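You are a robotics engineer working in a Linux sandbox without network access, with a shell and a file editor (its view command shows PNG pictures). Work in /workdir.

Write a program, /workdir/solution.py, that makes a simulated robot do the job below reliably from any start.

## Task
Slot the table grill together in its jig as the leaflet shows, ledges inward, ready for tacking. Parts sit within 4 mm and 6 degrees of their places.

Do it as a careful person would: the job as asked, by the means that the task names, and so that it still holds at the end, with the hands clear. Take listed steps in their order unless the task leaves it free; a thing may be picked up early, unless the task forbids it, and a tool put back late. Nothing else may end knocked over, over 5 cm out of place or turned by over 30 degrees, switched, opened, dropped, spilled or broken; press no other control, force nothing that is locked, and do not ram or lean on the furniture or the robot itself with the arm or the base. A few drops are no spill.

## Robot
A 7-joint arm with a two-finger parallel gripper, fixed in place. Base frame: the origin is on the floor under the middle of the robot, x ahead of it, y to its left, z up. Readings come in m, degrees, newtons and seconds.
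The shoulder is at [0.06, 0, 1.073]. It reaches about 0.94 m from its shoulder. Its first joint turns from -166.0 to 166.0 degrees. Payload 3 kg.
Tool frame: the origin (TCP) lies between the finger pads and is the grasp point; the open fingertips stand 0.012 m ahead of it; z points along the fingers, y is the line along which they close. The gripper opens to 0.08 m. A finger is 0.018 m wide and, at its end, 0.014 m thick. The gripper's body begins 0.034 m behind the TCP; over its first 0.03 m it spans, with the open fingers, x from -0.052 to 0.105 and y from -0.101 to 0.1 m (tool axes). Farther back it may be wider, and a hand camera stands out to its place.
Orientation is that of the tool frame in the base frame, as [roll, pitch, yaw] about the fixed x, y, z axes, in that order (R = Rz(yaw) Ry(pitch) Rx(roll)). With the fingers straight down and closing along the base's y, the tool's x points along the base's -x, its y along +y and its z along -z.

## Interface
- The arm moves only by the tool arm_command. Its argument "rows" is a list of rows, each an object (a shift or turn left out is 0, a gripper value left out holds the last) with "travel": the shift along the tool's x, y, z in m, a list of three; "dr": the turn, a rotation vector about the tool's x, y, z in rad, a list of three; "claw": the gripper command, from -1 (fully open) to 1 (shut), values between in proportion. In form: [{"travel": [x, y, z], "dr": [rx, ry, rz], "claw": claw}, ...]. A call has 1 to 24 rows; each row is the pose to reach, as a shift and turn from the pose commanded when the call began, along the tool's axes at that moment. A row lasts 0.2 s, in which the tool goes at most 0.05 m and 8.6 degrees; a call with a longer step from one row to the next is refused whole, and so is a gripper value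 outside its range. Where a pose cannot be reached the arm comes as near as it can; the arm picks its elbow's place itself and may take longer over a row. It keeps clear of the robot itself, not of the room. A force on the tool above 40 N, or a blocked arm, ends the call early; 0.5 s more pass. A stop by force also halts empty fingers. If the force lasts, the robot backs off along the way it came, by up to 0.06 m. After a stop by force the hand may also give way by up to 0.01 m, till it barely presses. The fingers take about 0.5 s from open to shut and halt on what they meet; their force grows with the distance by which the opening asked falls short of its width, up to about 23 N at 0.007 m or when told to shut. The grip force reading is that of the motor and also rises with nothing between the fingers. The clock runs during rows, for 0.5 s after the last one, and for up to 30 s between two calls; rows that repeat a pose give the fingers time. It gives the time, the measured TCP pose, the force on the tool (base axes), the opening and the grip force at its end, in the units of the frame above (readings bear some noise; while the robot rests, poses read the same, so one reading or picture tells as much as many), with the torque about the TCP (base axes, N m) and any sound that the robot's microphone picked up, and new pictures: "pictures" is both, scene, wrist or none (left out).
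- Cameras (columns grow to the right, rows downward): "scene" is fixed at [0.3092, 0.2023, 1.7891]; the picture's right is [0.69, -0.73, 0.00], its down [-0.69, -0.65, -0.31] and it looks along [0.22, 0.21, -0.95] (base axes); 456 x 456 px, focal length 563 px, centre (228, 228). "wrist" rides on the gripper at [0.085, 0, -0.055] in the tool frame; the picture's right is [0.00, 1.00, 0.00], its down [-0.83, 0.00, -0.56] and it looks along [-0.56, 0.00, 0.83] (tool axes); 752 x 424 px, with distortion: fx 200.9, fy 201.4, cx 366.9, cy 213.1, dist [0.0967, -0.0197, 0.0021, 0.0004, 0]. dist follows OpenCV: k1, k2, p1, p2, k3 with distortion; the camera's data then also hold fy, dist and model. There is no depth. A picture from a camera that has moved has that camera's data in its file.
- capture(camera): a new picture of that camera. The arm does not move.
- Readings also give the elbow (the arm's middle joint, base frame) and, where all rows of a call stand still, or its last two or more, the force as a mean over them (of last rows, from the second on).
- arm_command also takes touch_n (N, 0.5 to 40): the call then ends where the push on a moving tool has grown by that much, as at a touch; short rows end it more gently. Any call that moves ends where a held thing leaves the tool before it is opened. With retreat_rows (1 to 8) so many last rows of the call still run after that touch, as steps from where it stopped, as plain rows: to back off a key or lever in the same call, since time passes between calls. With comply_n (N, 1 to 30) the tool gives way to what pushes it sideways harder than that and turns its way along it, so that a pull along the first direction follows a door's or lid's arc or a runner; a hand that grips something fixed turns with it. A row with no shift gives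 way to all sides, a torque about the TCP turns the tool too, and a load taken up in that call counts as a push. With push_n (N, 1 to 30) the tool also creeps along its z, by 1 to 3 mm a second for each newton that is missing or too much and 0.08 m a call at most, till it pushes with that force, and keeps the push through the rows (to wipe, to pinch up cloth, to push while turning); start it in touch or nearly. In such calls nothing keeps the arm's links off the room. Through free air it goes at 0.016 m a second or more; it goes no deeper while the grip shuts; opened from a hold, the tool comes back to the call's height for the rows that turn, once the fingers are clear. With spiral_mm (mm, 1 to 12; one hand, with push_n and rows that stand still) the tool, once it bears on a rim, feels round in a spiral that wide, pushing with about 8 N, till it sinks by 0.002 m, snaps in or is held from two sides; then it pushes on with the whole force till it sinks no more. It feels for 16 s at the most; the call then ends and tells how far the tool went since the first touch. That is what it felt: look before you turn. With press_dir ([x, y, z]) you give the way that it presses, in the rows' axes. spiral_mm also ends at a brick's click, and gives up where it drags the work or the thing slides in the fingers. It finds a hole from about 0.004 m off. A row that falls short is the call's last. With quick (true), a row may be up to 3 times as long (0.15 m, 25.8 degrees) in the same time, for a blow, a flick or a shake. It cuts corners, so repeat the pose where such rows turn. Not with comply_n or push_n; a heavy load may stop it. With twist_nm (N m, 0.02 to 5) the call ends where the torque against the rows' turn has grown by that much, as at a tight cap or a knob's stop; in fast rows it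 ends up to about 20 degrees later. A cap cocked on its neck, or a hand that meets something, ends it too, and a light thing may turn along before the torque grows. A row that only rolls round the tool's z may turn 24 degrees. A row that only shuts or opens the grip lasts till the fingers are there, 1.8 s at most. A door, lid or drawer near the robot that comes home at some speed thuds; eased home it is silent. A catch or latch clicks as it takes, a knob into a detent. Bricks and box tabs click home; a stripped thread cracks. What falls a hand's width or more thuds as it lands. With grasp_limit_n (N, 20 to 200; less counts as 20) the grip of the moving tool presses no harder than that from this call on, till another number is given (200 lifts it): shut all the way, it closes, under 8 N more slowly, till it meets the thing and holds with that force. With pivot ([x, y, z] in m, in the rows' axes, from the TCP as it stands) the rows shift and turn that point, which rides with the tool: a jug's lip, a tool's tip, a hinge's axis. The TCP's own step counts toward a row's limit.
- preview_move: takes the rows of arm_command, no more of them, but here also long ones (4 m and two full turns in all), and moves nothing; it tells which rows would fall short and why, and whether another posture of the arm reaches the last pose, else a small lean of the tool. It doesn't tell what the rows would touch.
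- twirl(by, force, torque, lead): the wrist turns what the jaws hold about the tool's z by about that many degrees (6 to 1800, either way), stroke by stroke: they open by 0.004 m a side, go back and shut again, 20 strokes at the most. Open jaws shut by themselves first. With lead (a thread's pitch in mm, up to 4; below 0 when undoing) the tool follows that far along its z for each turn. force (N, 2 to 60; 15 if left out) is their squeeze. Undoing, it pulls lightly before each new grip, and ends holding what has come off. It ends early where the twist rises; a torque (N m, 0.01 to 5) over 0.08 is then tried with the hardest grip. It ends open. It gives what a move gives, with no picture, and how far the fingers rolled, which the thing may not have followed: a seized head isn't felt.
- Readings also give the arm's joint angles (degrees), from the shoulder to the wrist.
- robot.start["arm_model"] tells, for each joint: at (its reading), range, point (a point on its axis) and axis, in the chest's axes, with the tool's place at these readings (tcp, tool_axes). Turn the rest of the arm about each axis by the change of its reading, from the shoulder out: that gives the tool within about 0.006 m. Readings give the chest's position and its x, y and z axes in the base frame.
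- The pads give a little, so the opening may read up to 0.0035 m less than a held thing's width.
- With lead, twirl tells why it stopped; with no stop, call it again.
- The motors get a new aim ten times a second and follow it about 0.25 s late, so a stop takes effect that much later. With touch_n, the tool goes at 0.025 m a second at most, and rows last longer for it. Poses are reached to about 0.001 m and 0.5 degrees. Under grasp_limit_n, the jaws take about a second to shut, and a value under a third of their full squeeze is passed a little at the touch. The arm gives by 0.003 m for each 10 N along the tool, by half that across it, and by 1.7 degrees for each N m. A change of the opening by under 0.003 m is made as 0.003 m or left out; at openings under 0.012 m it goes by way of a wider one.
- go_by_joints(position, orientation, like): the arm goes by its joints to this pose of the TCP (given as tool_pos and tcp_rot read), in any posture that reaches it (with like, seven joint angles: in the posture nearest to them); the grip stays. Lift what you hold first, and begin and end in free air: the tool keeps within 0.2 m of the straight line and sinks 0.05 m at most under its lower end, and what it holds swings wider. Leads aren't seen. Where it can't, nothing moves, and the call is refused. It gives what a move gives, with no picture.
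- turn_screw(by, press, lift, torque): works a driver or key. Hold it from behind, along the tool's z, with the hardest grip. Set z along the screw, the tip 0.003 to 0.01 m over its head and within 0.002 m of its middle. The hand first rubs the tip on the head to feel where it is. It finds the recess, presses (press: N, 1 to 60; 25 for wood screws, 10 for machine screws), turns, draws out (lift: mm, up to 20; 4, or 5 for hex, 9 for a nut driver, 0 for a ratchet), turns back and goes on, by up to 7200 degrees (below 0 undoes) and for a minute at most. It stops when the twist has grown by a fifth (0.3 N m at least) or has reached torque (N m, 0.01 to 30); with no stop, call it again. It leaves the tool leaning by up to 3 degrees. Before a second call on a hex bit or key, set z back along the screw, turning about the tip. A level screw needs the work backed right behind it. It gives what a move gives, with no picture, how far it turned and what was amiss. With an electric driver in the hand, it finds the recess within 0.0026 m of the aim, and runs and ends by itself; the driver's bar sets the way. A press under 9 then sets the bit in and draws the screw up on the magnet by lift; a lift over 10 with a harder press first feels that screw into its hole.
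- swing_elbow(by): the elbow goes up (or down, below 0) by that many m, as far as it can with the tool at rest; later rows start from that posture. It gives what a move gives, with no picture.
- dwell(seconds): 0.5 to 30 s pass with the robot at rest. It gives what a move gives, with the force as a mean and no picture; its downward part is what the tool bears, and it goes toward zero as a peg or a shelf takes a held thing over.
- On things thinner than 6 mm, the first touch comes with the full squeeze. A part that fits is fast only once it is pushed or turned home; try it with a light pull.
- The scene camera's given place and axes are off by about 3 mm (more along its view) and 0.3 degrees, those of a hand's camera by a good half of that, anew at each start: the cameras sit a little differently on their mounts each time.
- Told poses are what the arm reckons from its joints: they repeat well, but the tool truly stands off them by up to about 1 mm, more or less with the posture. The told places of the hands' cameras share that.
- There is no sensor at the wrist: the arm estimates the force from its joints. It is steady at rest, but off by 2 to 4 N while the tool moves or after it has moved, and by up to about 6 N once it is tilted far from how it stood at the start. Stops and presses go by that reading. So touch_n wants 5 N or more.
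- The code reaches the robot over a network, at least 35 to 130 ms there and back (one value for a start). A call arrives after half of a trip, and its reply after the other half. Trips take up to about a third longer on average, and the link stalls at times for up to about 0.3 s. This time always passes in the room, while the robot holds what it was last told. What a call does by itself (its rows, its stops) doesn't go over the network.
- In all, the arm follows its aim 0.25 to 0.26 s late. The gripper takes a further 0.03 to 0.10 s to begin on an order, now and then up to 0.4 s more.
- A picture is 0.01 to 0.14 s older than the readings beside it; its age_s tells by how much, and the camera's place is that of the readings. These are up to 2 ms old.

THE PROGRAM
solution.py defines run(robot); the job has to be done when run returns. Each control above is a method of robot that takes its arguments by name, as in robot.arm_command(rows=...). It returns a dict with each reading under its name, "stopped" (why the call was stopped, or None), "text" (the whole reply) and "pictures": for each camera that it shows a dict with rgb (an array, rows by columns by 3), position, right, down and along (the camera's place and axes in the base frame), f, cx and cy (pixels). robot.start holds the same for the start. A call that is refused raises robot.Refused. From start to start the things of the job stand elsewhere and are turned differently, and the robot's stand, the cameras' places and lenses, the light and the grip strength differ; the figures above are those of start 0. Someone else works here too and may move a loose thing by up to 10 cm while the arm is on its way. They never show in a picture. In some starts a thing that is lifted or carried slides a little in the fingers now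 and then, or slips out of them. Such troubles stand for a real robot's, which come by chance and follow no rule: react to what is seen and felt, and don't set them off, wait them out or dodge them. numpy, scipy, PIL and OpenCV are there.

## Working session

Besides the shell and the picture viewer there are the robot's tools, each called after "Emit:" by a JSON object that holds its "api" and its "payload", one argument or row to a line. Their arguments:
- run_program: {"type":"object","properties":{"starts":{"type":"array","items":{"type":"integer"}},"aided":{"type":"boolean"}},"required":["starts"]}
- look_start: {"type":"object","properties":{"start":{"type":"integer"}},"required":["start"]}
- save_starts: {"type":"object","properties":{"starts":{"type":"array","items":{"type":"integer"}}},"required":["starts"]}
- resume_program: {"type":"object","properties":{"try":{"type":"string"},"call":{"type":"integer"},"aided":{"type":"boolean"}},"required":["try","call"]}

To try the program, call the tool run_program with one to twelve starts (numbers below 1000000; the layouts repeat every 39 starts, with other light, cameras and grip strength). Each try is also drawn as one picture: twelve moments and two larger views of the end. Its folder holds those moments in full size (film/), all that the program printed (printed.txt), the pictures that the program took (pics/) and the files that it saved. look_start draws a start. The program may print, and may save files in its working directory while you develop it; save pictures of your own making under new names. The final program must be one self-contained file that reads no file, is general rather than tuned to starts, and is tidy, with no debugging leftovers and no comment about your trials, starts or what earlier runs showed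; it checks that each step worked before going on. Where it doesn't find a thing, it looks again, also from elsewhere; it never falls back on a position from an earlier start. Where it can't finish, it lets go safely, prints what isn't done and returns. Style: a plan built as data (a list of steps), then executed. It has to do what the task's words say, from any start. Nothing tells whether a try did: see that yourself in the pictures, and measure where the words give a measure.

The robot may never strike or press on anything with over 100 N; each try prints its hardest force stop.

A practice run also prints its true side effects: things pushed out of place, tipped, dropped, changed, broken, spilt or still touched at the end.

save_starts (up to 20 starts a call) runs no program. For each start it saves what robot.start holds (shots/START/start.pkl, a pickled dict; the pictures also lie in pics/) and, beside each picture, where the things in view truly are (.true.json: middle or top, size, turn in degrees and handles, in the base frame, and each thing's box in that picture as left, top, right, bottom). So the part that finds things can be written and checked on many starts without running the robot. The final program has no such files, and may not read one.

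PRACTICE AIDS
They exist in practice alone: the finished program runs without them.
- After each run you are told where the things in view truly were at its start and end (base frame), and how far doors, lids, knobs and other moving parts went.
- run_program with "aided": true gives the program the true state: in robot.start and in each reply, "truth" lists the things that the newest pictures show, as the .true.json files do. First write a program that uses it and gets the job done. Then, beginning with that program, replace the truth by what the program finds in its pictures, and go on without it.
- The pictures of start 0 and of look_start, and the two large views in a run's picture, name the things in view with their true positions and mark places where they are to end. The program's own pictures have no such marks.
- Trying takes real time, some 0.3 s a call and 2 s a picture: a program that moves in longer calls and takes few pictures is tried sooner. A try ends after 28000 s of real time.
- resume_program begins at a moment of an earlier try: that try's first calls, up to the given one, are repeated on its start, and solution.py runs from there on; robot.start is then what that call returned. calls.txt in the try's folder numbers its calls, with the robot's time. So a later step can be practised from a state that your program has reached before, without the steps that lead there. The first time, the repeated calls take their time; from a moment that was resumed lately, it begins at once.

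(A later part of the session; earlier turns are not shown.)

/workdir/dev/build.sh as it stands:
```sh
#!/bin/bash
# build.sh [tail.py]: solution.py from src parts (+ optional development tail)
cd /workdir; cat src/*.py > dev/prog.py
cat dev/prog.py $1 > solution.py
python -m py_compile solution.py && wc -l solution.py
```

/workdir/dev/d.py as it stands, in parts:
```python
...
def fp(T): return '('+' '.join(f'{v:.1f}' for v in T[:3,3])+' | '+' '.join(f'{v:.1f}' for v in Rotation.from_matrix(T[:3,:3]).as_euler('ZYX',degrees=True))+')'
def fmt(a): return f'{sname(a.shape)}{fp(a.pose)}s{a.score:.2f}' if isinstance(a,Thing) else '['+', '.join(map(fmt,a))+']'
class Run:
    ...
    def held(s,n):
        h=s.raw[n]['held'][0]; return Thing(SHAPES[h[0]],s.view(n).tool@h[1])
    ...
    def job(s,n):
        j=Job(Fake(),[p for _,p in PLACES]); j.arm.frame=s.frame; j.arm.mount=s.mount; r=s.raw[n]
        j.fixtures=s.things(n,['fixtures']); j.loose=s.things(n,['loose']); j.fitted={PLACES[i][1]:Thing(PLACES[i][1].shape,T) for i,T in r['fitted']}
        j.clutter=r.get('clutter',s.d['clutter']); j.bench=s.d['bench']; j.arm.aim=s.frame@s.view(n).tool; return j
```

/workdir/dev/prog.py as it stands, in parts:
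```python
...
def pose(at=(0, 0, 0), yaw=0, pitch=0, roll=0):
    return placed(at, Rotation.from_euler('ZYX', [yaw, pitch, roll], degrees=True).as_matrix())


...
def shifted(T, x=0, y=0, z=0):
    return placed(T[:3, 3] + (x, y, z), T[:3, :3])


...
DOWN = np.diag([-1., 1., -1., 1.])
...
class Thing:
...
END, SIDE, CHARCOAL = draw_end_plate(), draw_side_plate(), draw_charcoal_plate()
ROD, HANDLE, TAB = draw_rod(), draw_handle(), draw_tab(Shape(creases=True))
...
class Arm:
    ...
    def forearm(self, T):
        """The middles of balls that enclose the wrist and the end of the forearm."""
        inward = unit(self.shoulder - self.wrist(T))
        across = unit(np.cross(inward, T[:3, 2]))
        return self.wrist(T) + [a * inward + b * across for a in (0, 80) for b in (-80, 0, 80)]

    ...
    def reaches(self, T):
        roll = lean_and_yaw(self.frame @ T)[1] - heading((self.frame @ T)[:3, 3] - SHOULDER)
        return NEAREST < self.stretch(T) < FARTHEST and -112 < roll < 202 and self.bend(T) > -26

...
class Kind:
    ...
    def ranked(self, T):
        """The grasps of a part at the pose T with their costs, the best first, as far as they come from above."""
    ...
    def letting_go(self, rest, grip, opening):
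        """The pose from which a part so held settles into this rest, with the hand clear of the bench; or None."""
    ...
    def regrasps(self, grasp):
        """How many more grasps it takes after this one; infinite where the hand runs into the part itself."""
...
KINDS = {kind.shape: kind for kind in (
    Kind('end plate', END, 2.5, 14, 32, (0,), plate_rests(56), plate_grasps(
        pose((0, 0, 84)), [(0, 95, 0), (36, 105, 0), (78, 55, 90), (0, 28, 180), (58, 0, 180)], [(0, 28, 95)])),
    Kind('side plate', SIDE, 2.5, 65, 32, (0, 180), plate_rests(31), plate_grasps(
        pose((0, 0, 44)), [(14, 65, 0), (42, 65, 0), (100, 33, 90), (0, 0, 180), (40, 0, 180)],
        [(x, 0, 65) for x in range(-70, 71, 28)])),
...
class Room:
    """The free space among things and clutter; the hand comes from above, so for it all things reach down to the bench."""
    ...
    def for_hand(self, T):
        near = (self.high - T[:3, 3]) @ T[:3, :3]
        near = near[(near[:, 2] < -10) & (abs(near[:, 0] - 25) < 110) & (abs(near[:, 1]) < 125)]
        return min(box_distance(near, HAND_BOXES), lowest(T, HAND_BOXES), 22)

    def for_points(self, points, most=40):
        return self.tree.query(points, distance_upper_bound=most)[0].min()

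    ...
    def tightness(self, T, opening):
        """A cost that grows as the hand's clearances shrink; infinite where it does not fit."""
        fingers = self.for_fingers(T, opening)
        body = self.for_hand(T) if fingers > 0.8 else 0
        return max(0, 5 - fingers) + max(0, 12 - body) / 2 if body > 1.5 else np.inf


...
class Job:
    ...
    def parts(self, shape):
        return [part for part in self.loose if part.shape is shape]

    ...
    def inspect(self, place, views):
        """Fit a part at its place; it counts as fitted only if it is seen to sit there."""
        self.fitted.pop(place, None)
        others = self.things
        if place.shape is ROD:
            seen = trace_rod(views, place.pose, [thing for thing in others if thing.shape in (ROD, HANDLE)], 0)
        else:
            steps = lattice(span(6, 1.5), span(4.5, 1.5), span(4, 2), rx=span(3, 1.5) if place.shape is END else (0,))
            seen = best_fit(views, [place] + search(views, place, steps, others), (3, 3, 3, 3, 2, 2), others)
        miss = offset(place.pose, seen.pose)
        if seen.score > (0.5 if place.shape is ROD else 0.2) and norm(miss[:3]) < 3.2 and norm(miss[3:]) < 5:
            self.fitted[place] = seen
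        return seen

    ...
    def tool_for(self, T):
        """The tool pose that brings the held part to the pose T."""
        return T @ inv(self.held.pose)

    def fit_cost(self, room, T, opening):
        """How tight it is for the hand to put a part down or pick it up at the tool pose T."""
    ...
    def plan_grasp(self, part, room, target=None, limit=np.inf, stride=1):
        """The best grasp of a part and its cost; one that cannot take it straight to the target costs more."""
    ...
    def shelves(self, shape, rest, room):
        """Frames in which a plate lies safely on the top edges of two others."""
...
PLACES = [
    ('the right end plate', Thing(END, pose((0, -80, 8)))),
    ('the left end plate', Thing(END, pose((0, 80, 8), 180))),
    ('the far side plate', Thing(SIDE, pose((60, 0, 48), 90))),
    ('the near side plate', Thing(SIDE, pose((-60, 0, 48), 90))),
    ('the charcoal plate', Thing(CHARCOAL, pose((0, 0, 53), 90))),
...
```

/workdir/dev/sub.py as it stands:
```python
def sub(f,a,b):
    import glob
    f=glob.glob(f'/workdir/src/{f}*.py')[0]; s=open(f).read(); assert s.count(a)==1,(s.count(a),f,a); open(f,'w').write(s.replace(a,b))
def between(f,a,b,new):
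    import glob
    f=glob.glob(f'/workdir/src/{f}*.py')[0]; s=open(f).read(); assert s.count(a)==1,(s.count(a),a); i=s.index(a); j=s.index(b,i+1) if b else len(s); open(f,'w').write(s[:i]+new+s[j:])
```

```bash
cd /workdir/dev; grep -n "inspect ROD" ../runs/051_start508/log.txt | head -3; cat > c_.py <<'E'
from d import *
r=Run('051_start508'); j=r.job(52); place=PLACES[6][1]
for p,t in j.fitted.items(): print(fmt(t))
c=j.clutter; m=(abs(c[:,0])<130)&(abs(c[:,1]+28)<130)&(c[:,2]>60); print('clutter',m.sum(),c[m][:8])
g=sorted(KINDS[ROD].ranked(pose((0,0,20))),key=lambda x:x[0])[0][1]
T=place.pose@g.pose
for name,room in (('all',j.room()),('noclutter',Room(j.things,np.zeros((0,3))))):
    print(name,room.tightness(T,g.width+4),j.fit_cost(room,T,g.width+4),room.for_hand(T),room.for_points(j.arm.forearm(T),99))
E
python c_.py
```

```text
451: 481.5 c213   inspect ROD(0.0 -56.0 109.0 | 0.0 0.0 0.0)s0.00 [v51] -> ROD(0.5 -54.5 109.0 | -0.4 -0.0 0.0)s0.96 OK 
END(0.0 -80.0 8.0 | 0.0 0.0 0.0)s0.00
END(0.0 80.0 8.0 | 180.0 0.0 0.0)s0.00
SIDE(60.0 -0.0 48.7 | 89.9 -0.1 0.1)s0.00
SIDE(-60.1 0.4 48.7 | 90.0 0.1 -0.1)s0.00
CHARCOAL(0.7 1.0 52.9 | 89.6 -0.8 -0.2)s0.00
ROD(0.5 -54.5 109.0 | -0.4 -0.0 0.0)s0.00
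clutter 0 []
all inf inf 22 inf
noclutter inf inf 22 inf
```

```bash
cd /workdir/dev; cat > a_.py <<'E'
from sub import *
sub('60','''            self.fitted[place] = seen
''','''            self.fitted[place] = place if place.shape is ROD else seen
''')
E
python a_.py; ./build.sh; grep -n "def tightness" -A14 ../src/*.py | cut -d- -f3-; cat > c_.py <<'E'
from d import *
r=Run('051_start523'); n=max(i for i,x in enumerate(r.raw) if x['t']<492.5); j=r.job(n); place=PLACES[3][1]
part=j.parts(SIDE)[0]; print(fmt(part),j.arm.shoulder); j.loose.remove(part); room=j.room()
g,c=j.plan_grasp(part,room,place); kind=KINDS[SIDE]; print(fp(g.pose@DOWN),c,kind.regrasps(g))
j.grasp=g; j.held=Thing(SIDE,g.grip); later=j.room()
for rest in kind.rests[1:3]:
    T=kind.letting_go(rest,j.held.pose,71)
    if T is None: print('none'); continue
    FS=list(j.shelves(SIDE,rest,room)); print(len(FS))
    for F in FS[::max(1,len(FS)//14)]:
        P=j.tool_for(shifted(F@T,z=12)); a=j.fit_cost(room,P,71)
        g2,c2=j.plan_grasp(Thing(SIDE,F@rest.pose),later,limit=40)
        print(fp(F@rest.pose),round(a,1),room.tightness(P,71),j.arm.reaches(P),round(c2,1),g2 and (fp(F@rest.pose@g2.pose@DOWN),kind.regrasps(g2)))
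E
time python c_.py
```

```text
2384 solution.py
../src/50_grasps.py:293:    def tightness(self, T, opening):
        """A cost that grows as the hand's clearances shrink; infinite where it does not fit."""
        fingers = self.for_fingers(T, opening)
        body = self.for_hand(T) if fingers > 0.8 else 0
        return max(0, 5 - fingers) + max(0, 12 - body) / 2 if body > 1.5 else np.inf


SIDE(100.0 -269.0 1.5 | -0.0 0.0 90.0)s0.00 [-482.66  -80.7   333.55]
(14.0 11.8 32.5 | 0.0 0.0 -90.0) 54.89173640865481 1
none
154
(87.0 -0.0 114.5 | -90.0 0.0 90.0) 0.0 0.0 True 31.5 ('(54.5 11.9 127.7 | -90.0 10.0 0.0)', 1)
(39.0 -0.0 114.5 | -90.0 0.0 90.0) 0.0 0.0 True 30.3 ('(5.9 -13.5 119.1 | -90.0 -10.0 10.0)', 1)
(-17.0 0.0 114.5 | -90.0 0.0 90.0) 0.0 0.0 True 27.0 ('(-49.5 14.0 120.8 | -90.0 0.0 0.0)', 1)
(51.0 12.0 114.5 | -90.0 0.0 90.0) 0.0 0.0 True 31.9 ('(17.9 -2.0 123.0 | -90.0 0.0 5.0)', 1)
(-1.0 12.0 114.5 | -90.0 0.0 90.0) 0.0 0.0 True 27.0 ('(-33.5 26.0 120.8 | -90.0 0.0 0.0)', 1)
(71.0 -12.0 114.5 | -90.0 0.0 90.0) 0.0 0.0 True 33.4 ('(38.5 -28.1 127.7 | -90.0 10.0 0.0)', 1)
(23.0 -12.0 114.5 | -90.0 0.0 90.0) 0.0 0.0 True 27.0 ('(-9.5 2.0 120.8 | -90.0 0.0 0.0)', 1)
(-87.0 0.0 114.5 | 90.0 0.0 90.0) 0.0 0.0 True 27.0 ('(-54.5 -14.0 120.8 | 90.0 0.0 0.0)', 1)
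(-39.0 0.0 114.5 | 90.0 0.0 90.0) 0.0 0.0 True 27.0 ('(-6.5 -14.0 120.8 | 90.0 0.0 0.0)', 1)
(17.0 -0.0 114.5 | 90.0 0.0 90.0) 0.0 0.0 True 31.5 ('(49.5 11.9 127.7 | 90.0 -10.0 0.0)', 1)
(-51.0 -12.0 114.5 | 90.0 0.0 90.0) 0.0 0.0 True 27.0 ('(-18.5 -26.0 120.8 | 90.0 0.0 0.0)', 1)
(1.0 -12.0 114.5 | 90.0 0.0 90.0) 0.0 0.0 True 33.4 ('(33.5 -28.1 127.7 | 90.0 -10.0 0.0)', 1)
(-71.0 12.0 114.5 | 90.0 0.0 90.0) 0.0 0.0 True 27.0 ('(-38.5 -2.0 120.8 | 90.0 0.0 0.0)', 1)
(-23.0 12.0 114.5 | 90.0 0.0 90.0) 0.0 0.0 True 30.4 ('(8.9 26.0 123.0 | 90.0 0.0 -5.0)', 1)
real	0m20.614s
user	0m20.647s
sys	0m0.153s
```

```bash
cd /workdir && dev/build.sh && wc -l solution.py && cmp solution.py dev/prog.py; grep -n "truth\|open(" solution.py | head
```

```text
2384 solution.py
2384 solution.py
```

```bash
cd /workdir && grep -n "def \|^class " src/60_job.py | head -150
```

```text
12:def dipped(T, shift, height, tilt=0):
17:def tried_before(T, poses):
26:def on_jig(part):
30:class Job:
31:    def __init__(self, robot, places):
43:    def things(self):
46:    def room(self, *without):
49:    def parts(self, shape):
52:    def racks(self, shape):
55:    def wanted(self, shape):
58:    def missing(self, shape):
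61:    def sift(self, parts, things):
65:    def spot_jig(self):
77:    def measure_jig(self):
97:    def look_down(self, spots, height=190, yaw=0):
110:    def can_look_from(self, T, room):
114:    def survey(self):
127:    def take_stock(self, views):
145:    def seek_strays(self, views, shape, before):
147:        def among(part, parts):
163:    def viewpoint(self, thing, aside, room, height, earlier):
187:    def look_at(self, thing, asides, height):
194:    def locate(self, part):
220:    def inspect(self, place, views):
236:    def raised(self, T, height):
244:    def route(self, stops, room):
259:    def travel(self, T, gap=None):
276:    def unwind(self):
282:    def tool_for(self, T):
286:    def fit_cost(self, room, T, opening):
295:    def best_turn(self, room, target, grasp, relative):
304:    def plan_grasp(self, part, room, target=None, limit=np.inf, stride=1):
320:    def reach_in(self, T, gap, height, deeper=0):
332:    def pick(self, part, grasp):
352:    def read_grip(self):
367:    def grip_is_sure(self, room):
383:    def hover(self, target, entry):
393:    def feel_to(self, T, trim, step=3):
398:    def line_up(self, T):
402:    def lower(self, T, trim, past=0):
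413:    def mesh_side_plate(self, T):
430:    def dip_charcoal_plate(self, T):
439:    def release(self):
445:    def put(self, target, entry, lead_in=None):
460:    def notches(self, room):
468:    def best_slit(self, room):
477:    def shelves(self, shape, rest, room):
492:    def spots(self, shape, rest, room):
503:    def set_down(self, T, part, above, past):
510:    def lay_aside(self):
538:    def later_room(self, *without):
543:    def plan_slide(self, part, way, room, limit):
557:    def plan_push(self, part, room, limit):
575:    def push(self, part, T, shift, pressing):
589:    def loosen(self, part):
601:    def take(self, part, target=None):
616:    def in_the_way(self, part):
623:    def clear_jig(self):
634:    def choose(self, place):
642:    def fit(self, place):
660:    def check(self, place, part=None):
673:    def ends_in_doubt(self):
678:    def check_ends(self):
683:    def check_grill(self):
693:    def note(self, trouble):
702:    def withdraw(self):
725:class Step:
733:def fitting(name, place):
749:def run(robot):
```

```bash
cd /workdir && sed -n 225,760p src/60_job.py
```

```text
            seen = trace_rod(views, place.pose, [thing for thing in others if thing.shape in (ROD, HANDLE)], 0)
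        else:
            steps = lattice(span(6, 1.5), span(4.5, 1.5), span(4, 2), rx=span(3, 1.5) if place.shape is END else (0,))
            seen = best_fit(views, [place] + search(views, place, steps, others), (3, 3, 3, 3, 2, 2), others)
        miss = offset(place.pose, seen.pose)
        if seen.score > (0.5 if place.shape is ROD else 0.2) and norm(miss[:3]) < 3.2 and norm(miss[3:]) < 5:
            self.fitted[place] = place if place.shape is ROD else seen
        return seen

    # -------- moving about

    def raised(self, T, height):
        """The pose T at this height, moved away from the robot where the arm cannot fold so far."""
        T = shifted(T, z=height - T[2, 3])
        outward = unit((T[:3, 3] - self.arm.shoulder)[:2])
        while self.arm.stretch(T) < NEAREST:
            T = shifted(T, *4 * outward)
        return T

    def route(self, stops, room):
        """A path by way of these poses that passes over all things: low with a part in hand, else high."""
        arm, boxes, margin = self.arm, [*HAND_BOXES, FINGER_BOX], 13
        if self.held:
            boxes.append(np.array([self.held.cloud.min(0), self.held.cloud.max(0)]))
            margin += 25 if self.grasp.askew else KINDS[self.held.shape].slide / 2
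        poses = stops[:1] + [T for A, B in zip(stops, stops[1:]) for T in arm.path(A, B, 32)]
        needs = np.array([max(room.headroom(T, boxes, margin), T[2, 3], 0 if self.held else CLEAR_HEIGHT) for T in poses])
        needs = np.minimum(np.maximum.accumulate(needs), np.maximum.accumulate(needs[::-1])[::-1])
        between = abs(np.arange(len(needs)) - np.arange(len(needs))[:, None]) - 1
        poses = [self.raised(T, z) for T, z in zip(poses, (needs - 30 * np.maximum(between, 0)).max(1))]
        corners = [stops[0], self.raised(stops[0], min(stops[0][2, 3] + 25, poses[0][2, 3])), *poses, stops[-1]]
        return [T for i, (A, B) in enumerate(zip(corners, corners[1:])) if norm(offset(A, B)) > 0.5
                for T in arm.path(A, B, 48 if 1 < i <= len(poses) else 30 if i else 13)] or stops[-1:]

    def travel(self, T, gap=None):
        """Go to T over the top of everything, and by way of the front where something tall is in the way."""
        arm, room = self.arm, self.room()
        if not self.held and arm.tool[2, 3] < CLEAR_HEIGHT - 10:
            arm.move(self.raised(arm.commanded, CLEAR_HEIGHT))
        if not self.held:
            arm.raise_elbow()
        ends = [arm.commanded, T]
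        turned = shifted(T, *0.6 * (ends[0] - T)[:3, 3])
        for radius in (None, 520, 400):
            front = [shifted(P, *unit((P[:3, 3] - arm.shoulder)[:2]) * radius + (arm.shoulder - P[:3, 3])[:2])
                     for P in ends if radius]
            path = self.route([ends[0], *(front or [turned][:bool(self.held and arm.reaches(turned))]), T], room)
            if all(room.for_hand(P) > min(6, room.for_hand(ends[0]), room.for_hand(T)) - 1 for P in path):
                break
        arm.go(path, gap)

    def unwind(self):
        """Lift the hand as far as it goes and bring the arm back to its usual posture, high over the bench."""
        arm, self.wound = self.arm, False
        arm.follow(arm.path(arm.commanded, self.raised(arm.commanded, FREE_HEIGHT), 25))
        arm.unwind(self.raised(hand((-60, 0, 0)), FREE_HEIGHT))

    def tool_for(self, T):
        """The tool pose that brings the held part to the pose T."""
        return T @ inv(self.held.pose)

    def fit_cost(self, room, T, opening):
        """How tight it is for the hand to put a part down or pick it up at the tool pose T."""
        cost = room.tightness(T, opening)
        possible = (cost < np.inf and -T[2, 2] > np.cos(np.radians(MOST_LEAN))
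                    and self.arm.reaches(T) and self.arm.reaches(shifted(T, *54 * way_up(T)[:2], 40))
                    and room.for_points(self.arm.forearm(T), 99) > FOREARM_RADIUS)
        beyond = max(0, -depth_in(self.bench, (T[:3, 3] - 150 * T[:3, 2])[:2]))
        return cost + beyond / 15 + np.clip(18 - self.arm.bend(T), 0, 18) / 4 if possible else np.inf

    def best_turn(self, room, target, grasp, relative):
        """Of the poses that the target stands for, the one easiest for a part so held, and its cost."""
        if abs(relative[1, 1]) < 0.9:
            return None, np.inf
        poses = [target.pose @ pose(yaw=turn) for turn in KINDS[target.shape].turns]
        costs = [self.fit_cost(room, T @ inv(relative), grasp.width + 4)
                 + abs(heading((T @ inv(relative) @ DOWN)[:3, 0])) / 360 for T in poses]
        return poses[np.argmin(costs)], min(costs)

    def plan_grasp(self, part, room, target=None, limit=np.inf, stride=1):
        """The best grasp of a part and its cost; one that cannot take it straight to the target costs more."""
        kind, best, least = KINDS[part.shape], None, limit
        for cost, grasp in itertools.islice(kind.ranked(part.pose), 0, None, stride):
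            if cost >= least:
                break
            T = part.pose @ grasp.pose
            cost += REGRASP * kind.regrasps(grasp)
            if cost < least:
                cost += self.fit_cost(room, T, grasp.opening) + tried_before(T, self.failed_grasps)
            if target and cost < least:
                cost += min(self.best_turn(room, target, grasp, grasp.grip)[1] / 4, REGRASP if part.shape in PLATES else 8)
            if cost < least:
                best, least = grasp, cost
        return best, least

    def reach_in(self, T, gap, height, deeper=0):
        """Feel the way down to T from so high above it, and deeper till the fingers just touch."""
        arm, above = self.arm, shifted(T, *height * way_up(T))
        self.travel(above, gap)
        trim = arm.trim(above)
        stages = [(3, 5), (-deeper, 1)] if deeper else [(0, 5)]
        if any(arm.feel(shifted(T, *trim + (0, 0, z)), step, 6) for z, step in stages) and arm.tool[2, 3] > T[2, 3] + 2.5:
            raise Trouble('the fingers met something on their way down')
        pressed = (arm.tool - arm.commanded)[2, 3] + trim[2]
        if deeper and pressed > 0.4:
            arm.move(shifted(arm.commanded, z=pressed + 0.5))

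    def pick(self, part, grasp):
        """Close the fingers on a part; one that they take askew is swung up about its far edge."""
        arm, kind = self.arm, KINDS[part.shape]
        self.failed_grasps.append(part.pose @ grasp.pose)
        self.reach_in(part.pose @ grasp.pose, grasp.opening, kind.slide + 22, 2.5 * grasp.shallow)
        held = Thing(part.shape, grasp.closed(inv(arm.tool) @ part.pose))
        if grasp.askew:
            far = 2 * part.shape.middle - grasp.site[:3, 3]
            swing = apply(part.pose, far) - apply(arm.tool @ held.pose, far)
            path = [arm.commanded] * 2 + arm.path(arm.commanded, shifted(arm.commanded, *swing[:2], max(swing[2], 0) + 4), 4)
            gaps = grasp.opening - 12 - 7 * np.maximum(np.arange(len(path)) - 2, 0)
            arm.follow(path, gaps * (gaps > 12))
        arm.grip(0)
        if not max(grasp.width / 2, grasp.width - 4) < arm.gap < grasp.width + 2.2:
            arm.grip(min(max(grasp.opening, arm.gap + 6), 80))
            raise Trouble(f'the fingers missed the {kind.name}')
        self.failed_grasps.pop()
        self.loose.remove(part)
        arm.holding, self.held, self.grasp, self.checked = grasp.width, held, grasp, False

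    def read_grip(self):
        """See how the held part sits between the pads, for it may have slid."""
        view, shape = self.arm.look(), self.held.shape
        seen, pads = Thing(shape, view.tool @ self.held.pose), inv(self.held.pose)[:3, 3]
        slides = np.arange(-KINDS[shape].slide, 2, 0.5)
        if shape is ROD:
            slid = offset(seen.pose, centre_rod([view], seen.pose, (), 45))[0]
            seen.pose = seen.pose @ pose((slid if abs(slid) > 4 else slid / 2, 0, 0))
        elif shape in PLATES:
            seen = search_edge_on(view, seen, lattice(span(8, 0.5), z=slides, ry=span(12, 0.5)), pads)
        else:
            guesses = search([view], seen, lattice(span(6, 1), z=slides[::2], ry=span(18, 1.5)), keep=3, pivot=pads)
            seen = best_fit([view], [seen, *guesses], (2, 0.4, 2, 0.5, 2, 0.5))
        self.held = Thing(shape, inv(view.tool) @ seen.pose, seen.score)

    def grip_is_sure(self, room):
        """Read the grip; a rod that seems to have slid far is looked at again before another background."""
        before, start = self.held, self.arm.commanded
        self.read_grip()
        if before.shape is not ROD or norm(self.held.at - before.at) < 9:
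            return True
        for way in (50, -50):
            T = shifted(start, *way * unit(start[:2, 0]), 45)
            if self.can_look_from(T, room) and room.for_part(Thing(ROD, T @ before.pose)) > 15:
                self.held = before
                self.arm.move(T)
                self.read_grip()
                self.arm.move(start)
                break
        return norm(self.held.at - before.at) < 4

    def hover(self, target, entry):
        """Bring the held part over a target and read the grip; gives the pose to lower it to, or None."""
        room = self.room()
        T, cost = self.best_turn(room, target, self.grasp, self.held.pose)
        if cost < np.inf:
            self.travel(self.tool_for(shifted(T, z=entry + 5 + KINDS[target.shape].slide)))
            if self.grip_is_sure(room) and self.fit_cost(room, self.tool_for(T), self.grasp.width + 4) < np.inf:
                return T
        return None

    def feel_to(self, T, trim, step=3):
        """Move the held part to T as far as it goes; gives the height by which it stays above."""
        self.arm.feel(shifted(self.tool_for(T), *trim), step)
        return (self.arm.tool @ self.held.pose)[2, 3] - T[2, 3]

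    def line_up(self, T):
        self.arm.move(self.tool_for(T), step=12)
        return self.arm.trim(self.tool_for(T), self.held.at)

    def lower(self, T, trim, past=0):
        """Lower the held part to T, trying a little to each side where it catches."""
        for dx, dy in ((0, 0), (0, 1), (0, -1), (1, 0), (-1, 0), (1, 1), (-1, -1), (1, -1), (-1, 1)):
            aside = trim + 1.4 * T[:3, :2] @ (dx, dy) * (1, 1, 0)
            if dx or dy:
                self.arm.move(shifted(self.arm.commanded, z=3))
                self.arm.move(shifted(self.tool_for(T), *aside[:2], (self.arm.commanded - self.tool_for(T))[2, 3]))
            if self.feel_to(shifted(T, z=-past), aside) - past < (4.5 if self.held.shape is ROD else 2):
                return
        raise Bumped(f'the {KINDS[self.held.shape].name} would not go down')

    def mesh_side_plate(self, T):
        """Start a side plate's slots on the end plates, which may lean: one first, then drawn over to the other."""
        left, right = (apply(seen.pose, (0, 0, 70))[1] - place.at[1] for place, seen in
                       sorted(self.fitted.items(), key=lambda item: -item[0].at[1]) if place.shape is END)
        drop = 9 if abs(left - right) > 2 else 0
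        if not drop:
            left = right = (left + right) / 2
        trim = self.line_up(dipped(T, left, 70, drop))
        self.lower(dipped(T, left, 24, drop), trim)
        if drop:
            across = right + 0.6 * np.sign(left - right)
            self.feel_to(dipped(T, across, 24, drop), trim, 2)
            self.lower(dipped(T, across, 24), trim)
        self.feel_to(dipped(T, 0, 22), trim, 2)
        self.fitted.update({place: place for place in self.fitted if place.shape is END})
        return trim

    def dip_charcoal_plate(self, T):
        """Bring the charcoal plate in past the rim one end after the other, for the grill may lean a little."""
        trim = self.line_up(dipped(T, -4, 65, 26))
        self.lower(dipped(T, -4, 48, 26), trim)
        self.feel_to(dipped(T, 2.5, 46, 26), trim, 2)
        self.lower(dipped(T, 2.5, 27, 26), trim)
        self.feel_to(dipped(T, 0, 24), trim)
        return trim

    def release(self):
        arm = self.arm
        arm.holding, self.held = 0, None
        arm.grip(max(14, self.grasp.width + 6))
        arm.move(shifted(arm.commanded, *35 * way_up(arm.commanded)), step=10)

    def put(self, target, entry, lead_in=None):
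        """Put the held part at the target; tells whether it could be taken there as it is held."""
        for tries_left in (2, 1, 0):
            T = self.hover(target, entry)
            if T is None:
                return False
            try:
                self.lower(T, lead_in(T) if lead_in else self.line_up(shifted(T, z=entry + 5)), 2)
                break
            except Trouble:
                if not (tries_left and self.arm.holding):
                    raise
        self.release()
        return True

    def notches(self, room):
        """The free places for a rod in its rack, the handiest first."""
        notches = [rack.pose @ pose((0, y, 20)) for rack in self.racks(ROD_RACK) for y in span(80, 40)]
        for T, x in itertools.product(sorted(notches, key=lambda T: abs(norm(T[:2, 3]) - 250)), (0, 13, -13)):
            free = room.for_part(Thing(ROD, shifted(T, z=10) @ pose((x, 0, 0)))) > 4.5
            if free and all(norm(T[:3, 3] - rod.at) > 20 for rod in self.blocked):
                yield Thing(ROD, T @ pose((x, 0, 0)))

    def best_slit(self, room):
        """The pose in a free slit of the rack that is easiest for the held plate, or None."""
        plates = [Thing(self.held.shape, T @ pose(yaw=turn))
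                  for rack in self.racks(PLATE_RACK) for T in slits(rack) for turn in (0, 180)]
        options = [self.best_turn(room, plate, self.grasp, self.held.pose) for plate in plates
                   if room.for_part(Thing(plate.shape, shifted(plate.pose, z=30))) > 6]
        T, cost = min(options, key=lambda option: option[1], default=(None, np.inf))
        return T if cost < np.inf else None

    def shelves(self, shape, rest, room):
        """Frames in which a plate lies safely on the top edges of two others."""
        stands = [thing for thing in self.things if thing.shape in PLATES and upright(thing)]
        for a, b in itertools.combinations(stands, 2):
            tops = np.vstack([a.cloud, b.cloud])
            tops = tops[tops[:, 2] > tops[:, 2].max() - 2.5]
            middle = pose(np.r_[(a.at + b.at)[:2] / 2, tops[:, 2].max() - SHELF_HEIGHT], heading(a.pose[:3, 0]))
            for yaw, x, y in itertools.product(range(0, 360, 90), (0, 12, -12), span(56, 4)) if a.shape is b.shape else ():
                F = middle @ pose(yaw=yaw) @ pose((x, y, 0))
                plate = Thing(shape, F @ rest.pose)
                under = tops[cKDTree(plate.cloud[:, :2]).query(tops[:, :2])[0] < 1.8]
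                if (len(under) > 9 and depth_in(footprint(under), plate.middle[:2]) > 10
                        and room.for_part(Thing(shape, shifted(plate.pose, z=9))) > 6):
                    yield F

    def spots(self, shape, rest, room):
        """Frames in which a part may take this rest on the free bench, the roomy and handy ones first."""
        places = sorted(lattice(range(-220, 120, 20), range(-340, 320, 20))[:, :3], key=lambda at: norm(at + (160, 0, 0)))
        for margin in (20, 8):
            spots = (Thing(shape, pose(at, yaw) @ rest.pose) for at in places
                     for yaw in range(0, 180 if shape is ROD else 360, 90))
            free = (spot.pose @ inv(rest.pose) for spot in spots
                    if depth_in(self.bench, spot.cloud[::9, :2]).min() > margin + 5 and room.for_part(spot) > margin
                    and not on_jig(spot))
            yield from itertools.islice(free, 60)

    def set_down(self, T, part, above, past):
        """Lower the held part from above T till it touches, and leave it to settle as this part."""
        self.travel(self.tool_for(shifted(T, z=above + KINDS[part.shape].slide)))
        self.feel_to(shifted(T, z=-past), self.arm.trim(self.arm.commanded))
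        self.loose.append(part)
        self.release()

    def lay_aside(self):
        """Put the held part where it is easy to take up again and most nearly upright, or else back where it was."""
        shape, room = self.held.shape, self.room()
        kind, opening = KINDS[shape], self.grasp.width + 6
        for rod in self.notches(room) if shape is ROD else ():
            self.blocked.append(rod)
            done = self.put(rod, 8)
            self.blocked.pop()
            if done:
                return self.loose.append(rod)
        if shape in PLATES and (T := self.best_slit(room)) is not None:
            return self.set_down(T, Thing(shape, T), 35, 15)
        later = self.room(*filter(upright, self.parts(shape))) if shape in PLATES else self.later_room()
        for rest in kind.rests[shape in PLATES:]:
            T, best = kind.letting_go(rest, self.held.pose, opening), None
            least = 24 + REGRASP * (rest.regrasps - (shape in PLATES))
            frames, lift = (self.shelves, 12) if rest.pose[2, 3] > SHELF_HEIGHT else (self.spots, 5)
            for F in () if T is None else frames(shape, rest, room):
                cost = self.fit_cost(room, self.tool_for(shifted(F @ T, z=lift)), opening) / 2
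                if cost < least:
                    cost += self.plan_grasp(Thing(shape, F @ rest.pose), later, limit=least - cost)[1]
                if cost < least - 0.5:
                    best, least = F, cost
            if best is not None:
                return self.set_down(best @ T, Thing(shape, best @ rest.pose), 12, 3)
        self.failed_grasps.append(self.tool_for(self.origin.pose))
        self.set_down(self.origin.pose, self.origin, 12, 3)

    def later_room(self, *without):
        """The room as it will be when the grill stands in the jig."""
        things = [thing for thing in self.things if thing.shape not in PLATES and thing not in without]
        return Room(things + [place for place in self.places if place.shape in (*PLATES, ROD)], self.clutter)

    def plan_slide(self, part, way, room, limit):
        """How far a part had best slide this way to be easier to grasp, and the cost; None where it gains nothing."""
        best, easy = None, 14 + REGRASP * KINDS[part.shape].rests[-1].regrasps
        for length in (30, 50, 80, 110, 140, 180, 230):
            goal = Thing(part.shape, shifted(part.pose, *length * way))
            overhangs = depth_in(self.bench, goal.cloud[:, :2]).min() < 5
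            if not room.lets_slide(part, length * way, 7) or overhangs and depth_in(self.bench, goal.middle[:2]) < 55:
                break
            effort = 3 + length / 50 + 6 * overhangs + 12 * (not room.lets_slide(part, length * way, 3.5))
            grasp, cost = self.plan_grasp(goal, room, None, min(limit - effort, easy), 3)
            if grasp:
                best, limit = length, effort + cost
        return best, limit

    def plan_push(self, part, room, limit):
        """The cheapest way to move a part to where it is easier to grasp: a tool pose, a shift, and whether to press."""
        best, along = None, heading(part.pose[:3, 0])
        turns = [turn for turn in range(0, 360, 45) if part.shape is not ROD or 4 < abs((turn - along + 90) % 180 - 90) < 22]
        for turn in [along, along + 90, along + 180, along + 270, *turns]:
            way = pose(yaw=turn)[:3, 0]
            length, effort = self.plan_slide(part, way, room, limit)
            holds = sorted(pushes(part, way), key=lambda hold: hold[0]) if length else []
            for (cost, T, pressing), stroke in itertools.product(holds, (60, 30, 15)):
                stroke = min(length, stroke)
                cost += effort + (min(length, 60) - stroke) / 15 + tried_before(T, self.pushes)
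                for share in np.linspace(0, 1.1, 5):
                    if cost < limit:
                        cost += self.fit_cost(room, shifted(T, *share * stroke * way), 0) / 8
                if cost < limit:
                    best, limit = (T, stroke * way, pressing), cost
        return best

    def push(self, part, T, shift, pressing):
        """Move a part along with the shut fingers, from behind or by pressing on it."""
        arm = self.arm
        self.pushes.append(T)
        self.reach_in(T, 0, 22, 6 * pressing)
        start, slack = arm.tool, BACKLASH * unit(shift) * (not pressing)
        if pressing:
            arm.follow(arm.path(arm.commanded, shifted(arm.commanded, *shift), 6), push_n=8)
            arm.aim = arm.told
        else:
            arm.feel(shifted(arm.commanded, *shift + slack), 5, 10)
        part.pose = shifted(part.pose, *((arm.tool - start)[:3, 3] - slack) * (1, 1, 0))
        arm.move(shifted(arm.commanded, *(0, 0, 30) - slack), step=10)

    def loosen(self, part):
        """Look at a part, and push it out of a tight place if need be."""
        for pushes_left in range(5, -1, -1):
            self.locate(part)
            room = self.room(part)
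            cost = self.plan_grasp(part, room)[1]
            racked = part.shape in PLATES and upright(part)
            plan = pushes_left and cost > 7 and not racked and part.middle[2] < 70 and self.plan_push(part, room, cost)
            if not plan:
                return
            self.push(part, *plan)

    def take(self, part, target=None):
        """Grasp a part and draw it out from under whatever hangs over it."""
        room = self.room(part)
        grasp = self.plan_grasp(part, room, target)[0]
        if grasp is None:
            self.surveyed = False
            raise Trouble(f'there is no room to grasp the {KINDS[part.shape].name}')
        self.pick(part, grasp)
        shift = room.way_out(Thing(part.shape, self.arm.tool @ self.held.pose))
        self.origin = Thing(part.shape, shifted(self.arm.tool @ self.held.pose, *shift))
        if shift.any():
            self.arm.feel(shifted(self.arm.commanded, *shift[:2], 8), 5)

    # -------- the steps

    def in_the_way(self, part):
        """Whether a part lies on the jig, or could hardly be grasped once the grill stands there."""
        if on_jig(part) or part.shape in PLATES:
            return on_jig(part)
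        later = self.plan_grasp(part, self.later_room(part), limit=16)[1]
        return later >= 16 or later > 6 and self.plan_grasp(part, self.room(part), limit=later - 3)[0] is not None

    def clear_jig(self):
        """Move what is in the way; a part that twice could not be moved waits till the rack is empty."""
        for part in sorted(self.loose, key=lambda part: -part.at[2]):
            if sum(norm(part.middle - spot) < 15 for spot in self.stubborn) < 2 and self.in_the_way(part):
                self.stubborn.append(part.middle)
                self.loosen(part)
                if self.in_the_way(part):
                    self.take(part)
                    self.lay_aside()
        self.cleared = True

    def choose(self, place):
        """The part to take for a place: one that lies toppled on the bench, else the handiest."""
        parts = self.parts(place.shape)
        for part in parts:
            if part.shape is not ROD and not upright(part) and part.cloud[:, 2].min() < 50:
                return part
        return min(parts, key=lambda part: norm(part.at[:2]) / 500 + self.plan_grasp(part, self.room(part), place, 20)[1])

    def fit(self, place):
        """Take a part, set it in its place and see that it sits there."""
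        shape, kind = place.shape, KINDS[place.shape]
        if not self.parts(shape):
            self.surveyed = False
            raise Trouble(f'no {kind.name} was found')
        on_top = sorted(filter(on_jig, self.loose), key=lambda part: -part.cloud[:, 2].mean())
        part = on_top[0] if on_top else self.choose(place)
        if part.shape is shape and norm(part.at - place.at) < 5 and self.check(place, part):
            return
        self.loosen(part)
        self.take(part, place if part.shape is shape else None)
        lead_in = {SIDE: self.mesh_side_plate, CHARCOAL: self.dip_charcoal_plate}.get(shape)
        if part.shape is shape and len(on_top) < 2 and not self.grasp.askew and self.put(place, kind.entry, lead_in):
            self.check(place)
        else:
            self.lay_aside()

    def check(self, place, part=None):
        """Look whether a part sits in its place; if not, it is noted as loose."""
        self.loose = [other for other in self.loose if other is not part]
        inward, views = -np.sign(place.at[:2] @ place.pose[:2, 1] + 1e-6), []
        for asides in ([0], [25, -25]) if place.shape is ROD else ([45 * inward], [15 * inward, -30 * inward]):
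            self.fitted[place] = place
            views += self.look_at(place, asides, 170)
            seen = self.inspect(place, views)
            if place in self.fitted:
                return True
        self.loose.append(part or seen)
        return False

    def ends_in_doubt(self):
        """Whether the end plates stand free and in plain view after a slip or a bump that may have moved them."""
        covered = self.lost or any(map(on_jig, self.loose))
        return self.shaken and not covered and all(place.shape is END for place in self.fitted)

    def check_ends(self):
        for place in list(self.fitted):
            self.check(place)
        self.shaken = False

    def check_grill(self):
        """See that the parts that merely rest on the grill have kept their places."""
        places = [place for place in self.fitted if place.shape in (ROD, HANDLE)]
        views = self.look_at(Thing(CHARCOAL, pose((0, 0, 109))), (30, -30), 175) if places else []
        for place in places:
            self.inspect(place, views)
            if place not in self.fitted:
                self.check(place)
        self.checked = True

    def note(self, trouble):
        """After a slip, a bump or something unforeseen, nothing is known for sure."""
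        if self.held and not self.arm.holding:
            self.lost.append(Thing(self.held.shape, self.arm.tool @ self.held.pose))
            self.held = None
        if type(trouble) not in (Trouble, Wound):
            self.surveyed, self.shaken = False, True
        self.wound = self.measured and isinstance(trouble, Wound)

    def withdraw(self):
        """Set down what is still in the hand, and lift the hand clear."""
        arm = self.arm
        if self.held:
            arm.feel(shifted(arm.commanded, z=-(arm.tool @ self.held.pose)[2, 3]), 5)
            self.release()
        if self.measured:
            arm.move(self.raised(arm.commanded, max(arm.commanded[2, 3], 200)))


PLACES = [
    ('the right end plate', Thing(END, pose((0, -80, 8)))),
    ('the left end plate', Thing(END, pose((0, 80, 8), 180))),
    ('the far side plate', Thing(SIDE, pose((60, 0, 48), 90))),
    ('the near side plate', Thing(SIDE, pose((-60, 0, 48), 90))),
    ('the charcoal plate', Thing(CHARCOAL, pose((0, 0, 53), 90))),
    *((f'rod {i + 1}', Thing(ROD, pose((0, y, 109)))) for i, y in enumerate(span(56, 28))),
    ('the right handle', Thing(HANDLE, pose((0, -80, 89), -90))),
    ('the left handle', Thing(HANDLE, pose((0, 80, 89), 90))),
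]


@dataclass(eq=False)
class Step:
    """Something to do whenever its goal does not hold, so many times at the most."""
    name: str
    action: Callable
    goal: Callable
    tries: int


def fitting(name, place):
    return Step(f'fit {name}', lambda job: job.fit(place), lambda job: place in job.fitted, 14)


PLAN = [
    Step('find the jig', Job.measure_jig, lambda job: job.measured, 4),
    Step('unwind the arm', Job.unwind, lambda job: not job.wound, 12),
    Step('empty the hand', Job.lay_aside, lambda job: not job.held, 8),
    Step('look the bench over', Job.survey, lambda job: job.surveyed, 24),
    Step('clear the jig', Job.clear_jig, lambda job: job.cleared, 12),
    Step('check the end plates', Job.check_ends, lambda job: not job.ends_in_doubt(), 24),
    *(fitting(name, place) for name, place in PLACES),
    Step('check the grill', Job.check_grill, lambda job: job.checked, 6),
]


def run(robot):
    job, tried = Job(robot, [place for _, place in PLACES]), Counter()
    while (left := [step for step in PLAN if not step.goal(job)]) and tried[left[0]] < left[0].tries:
        tried[left[0]] += 1
        try:
            left[0].action(job)
        except Exception as trouble:
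            print(f'{left[0].name}: {trouble}')
            job.note(trouble)
    with suppress(Trouble):
        job.withdraw()
    print('Not done: ' + ', '.join(step.name for step in left) if left else 'The grill is slotted together.')
```

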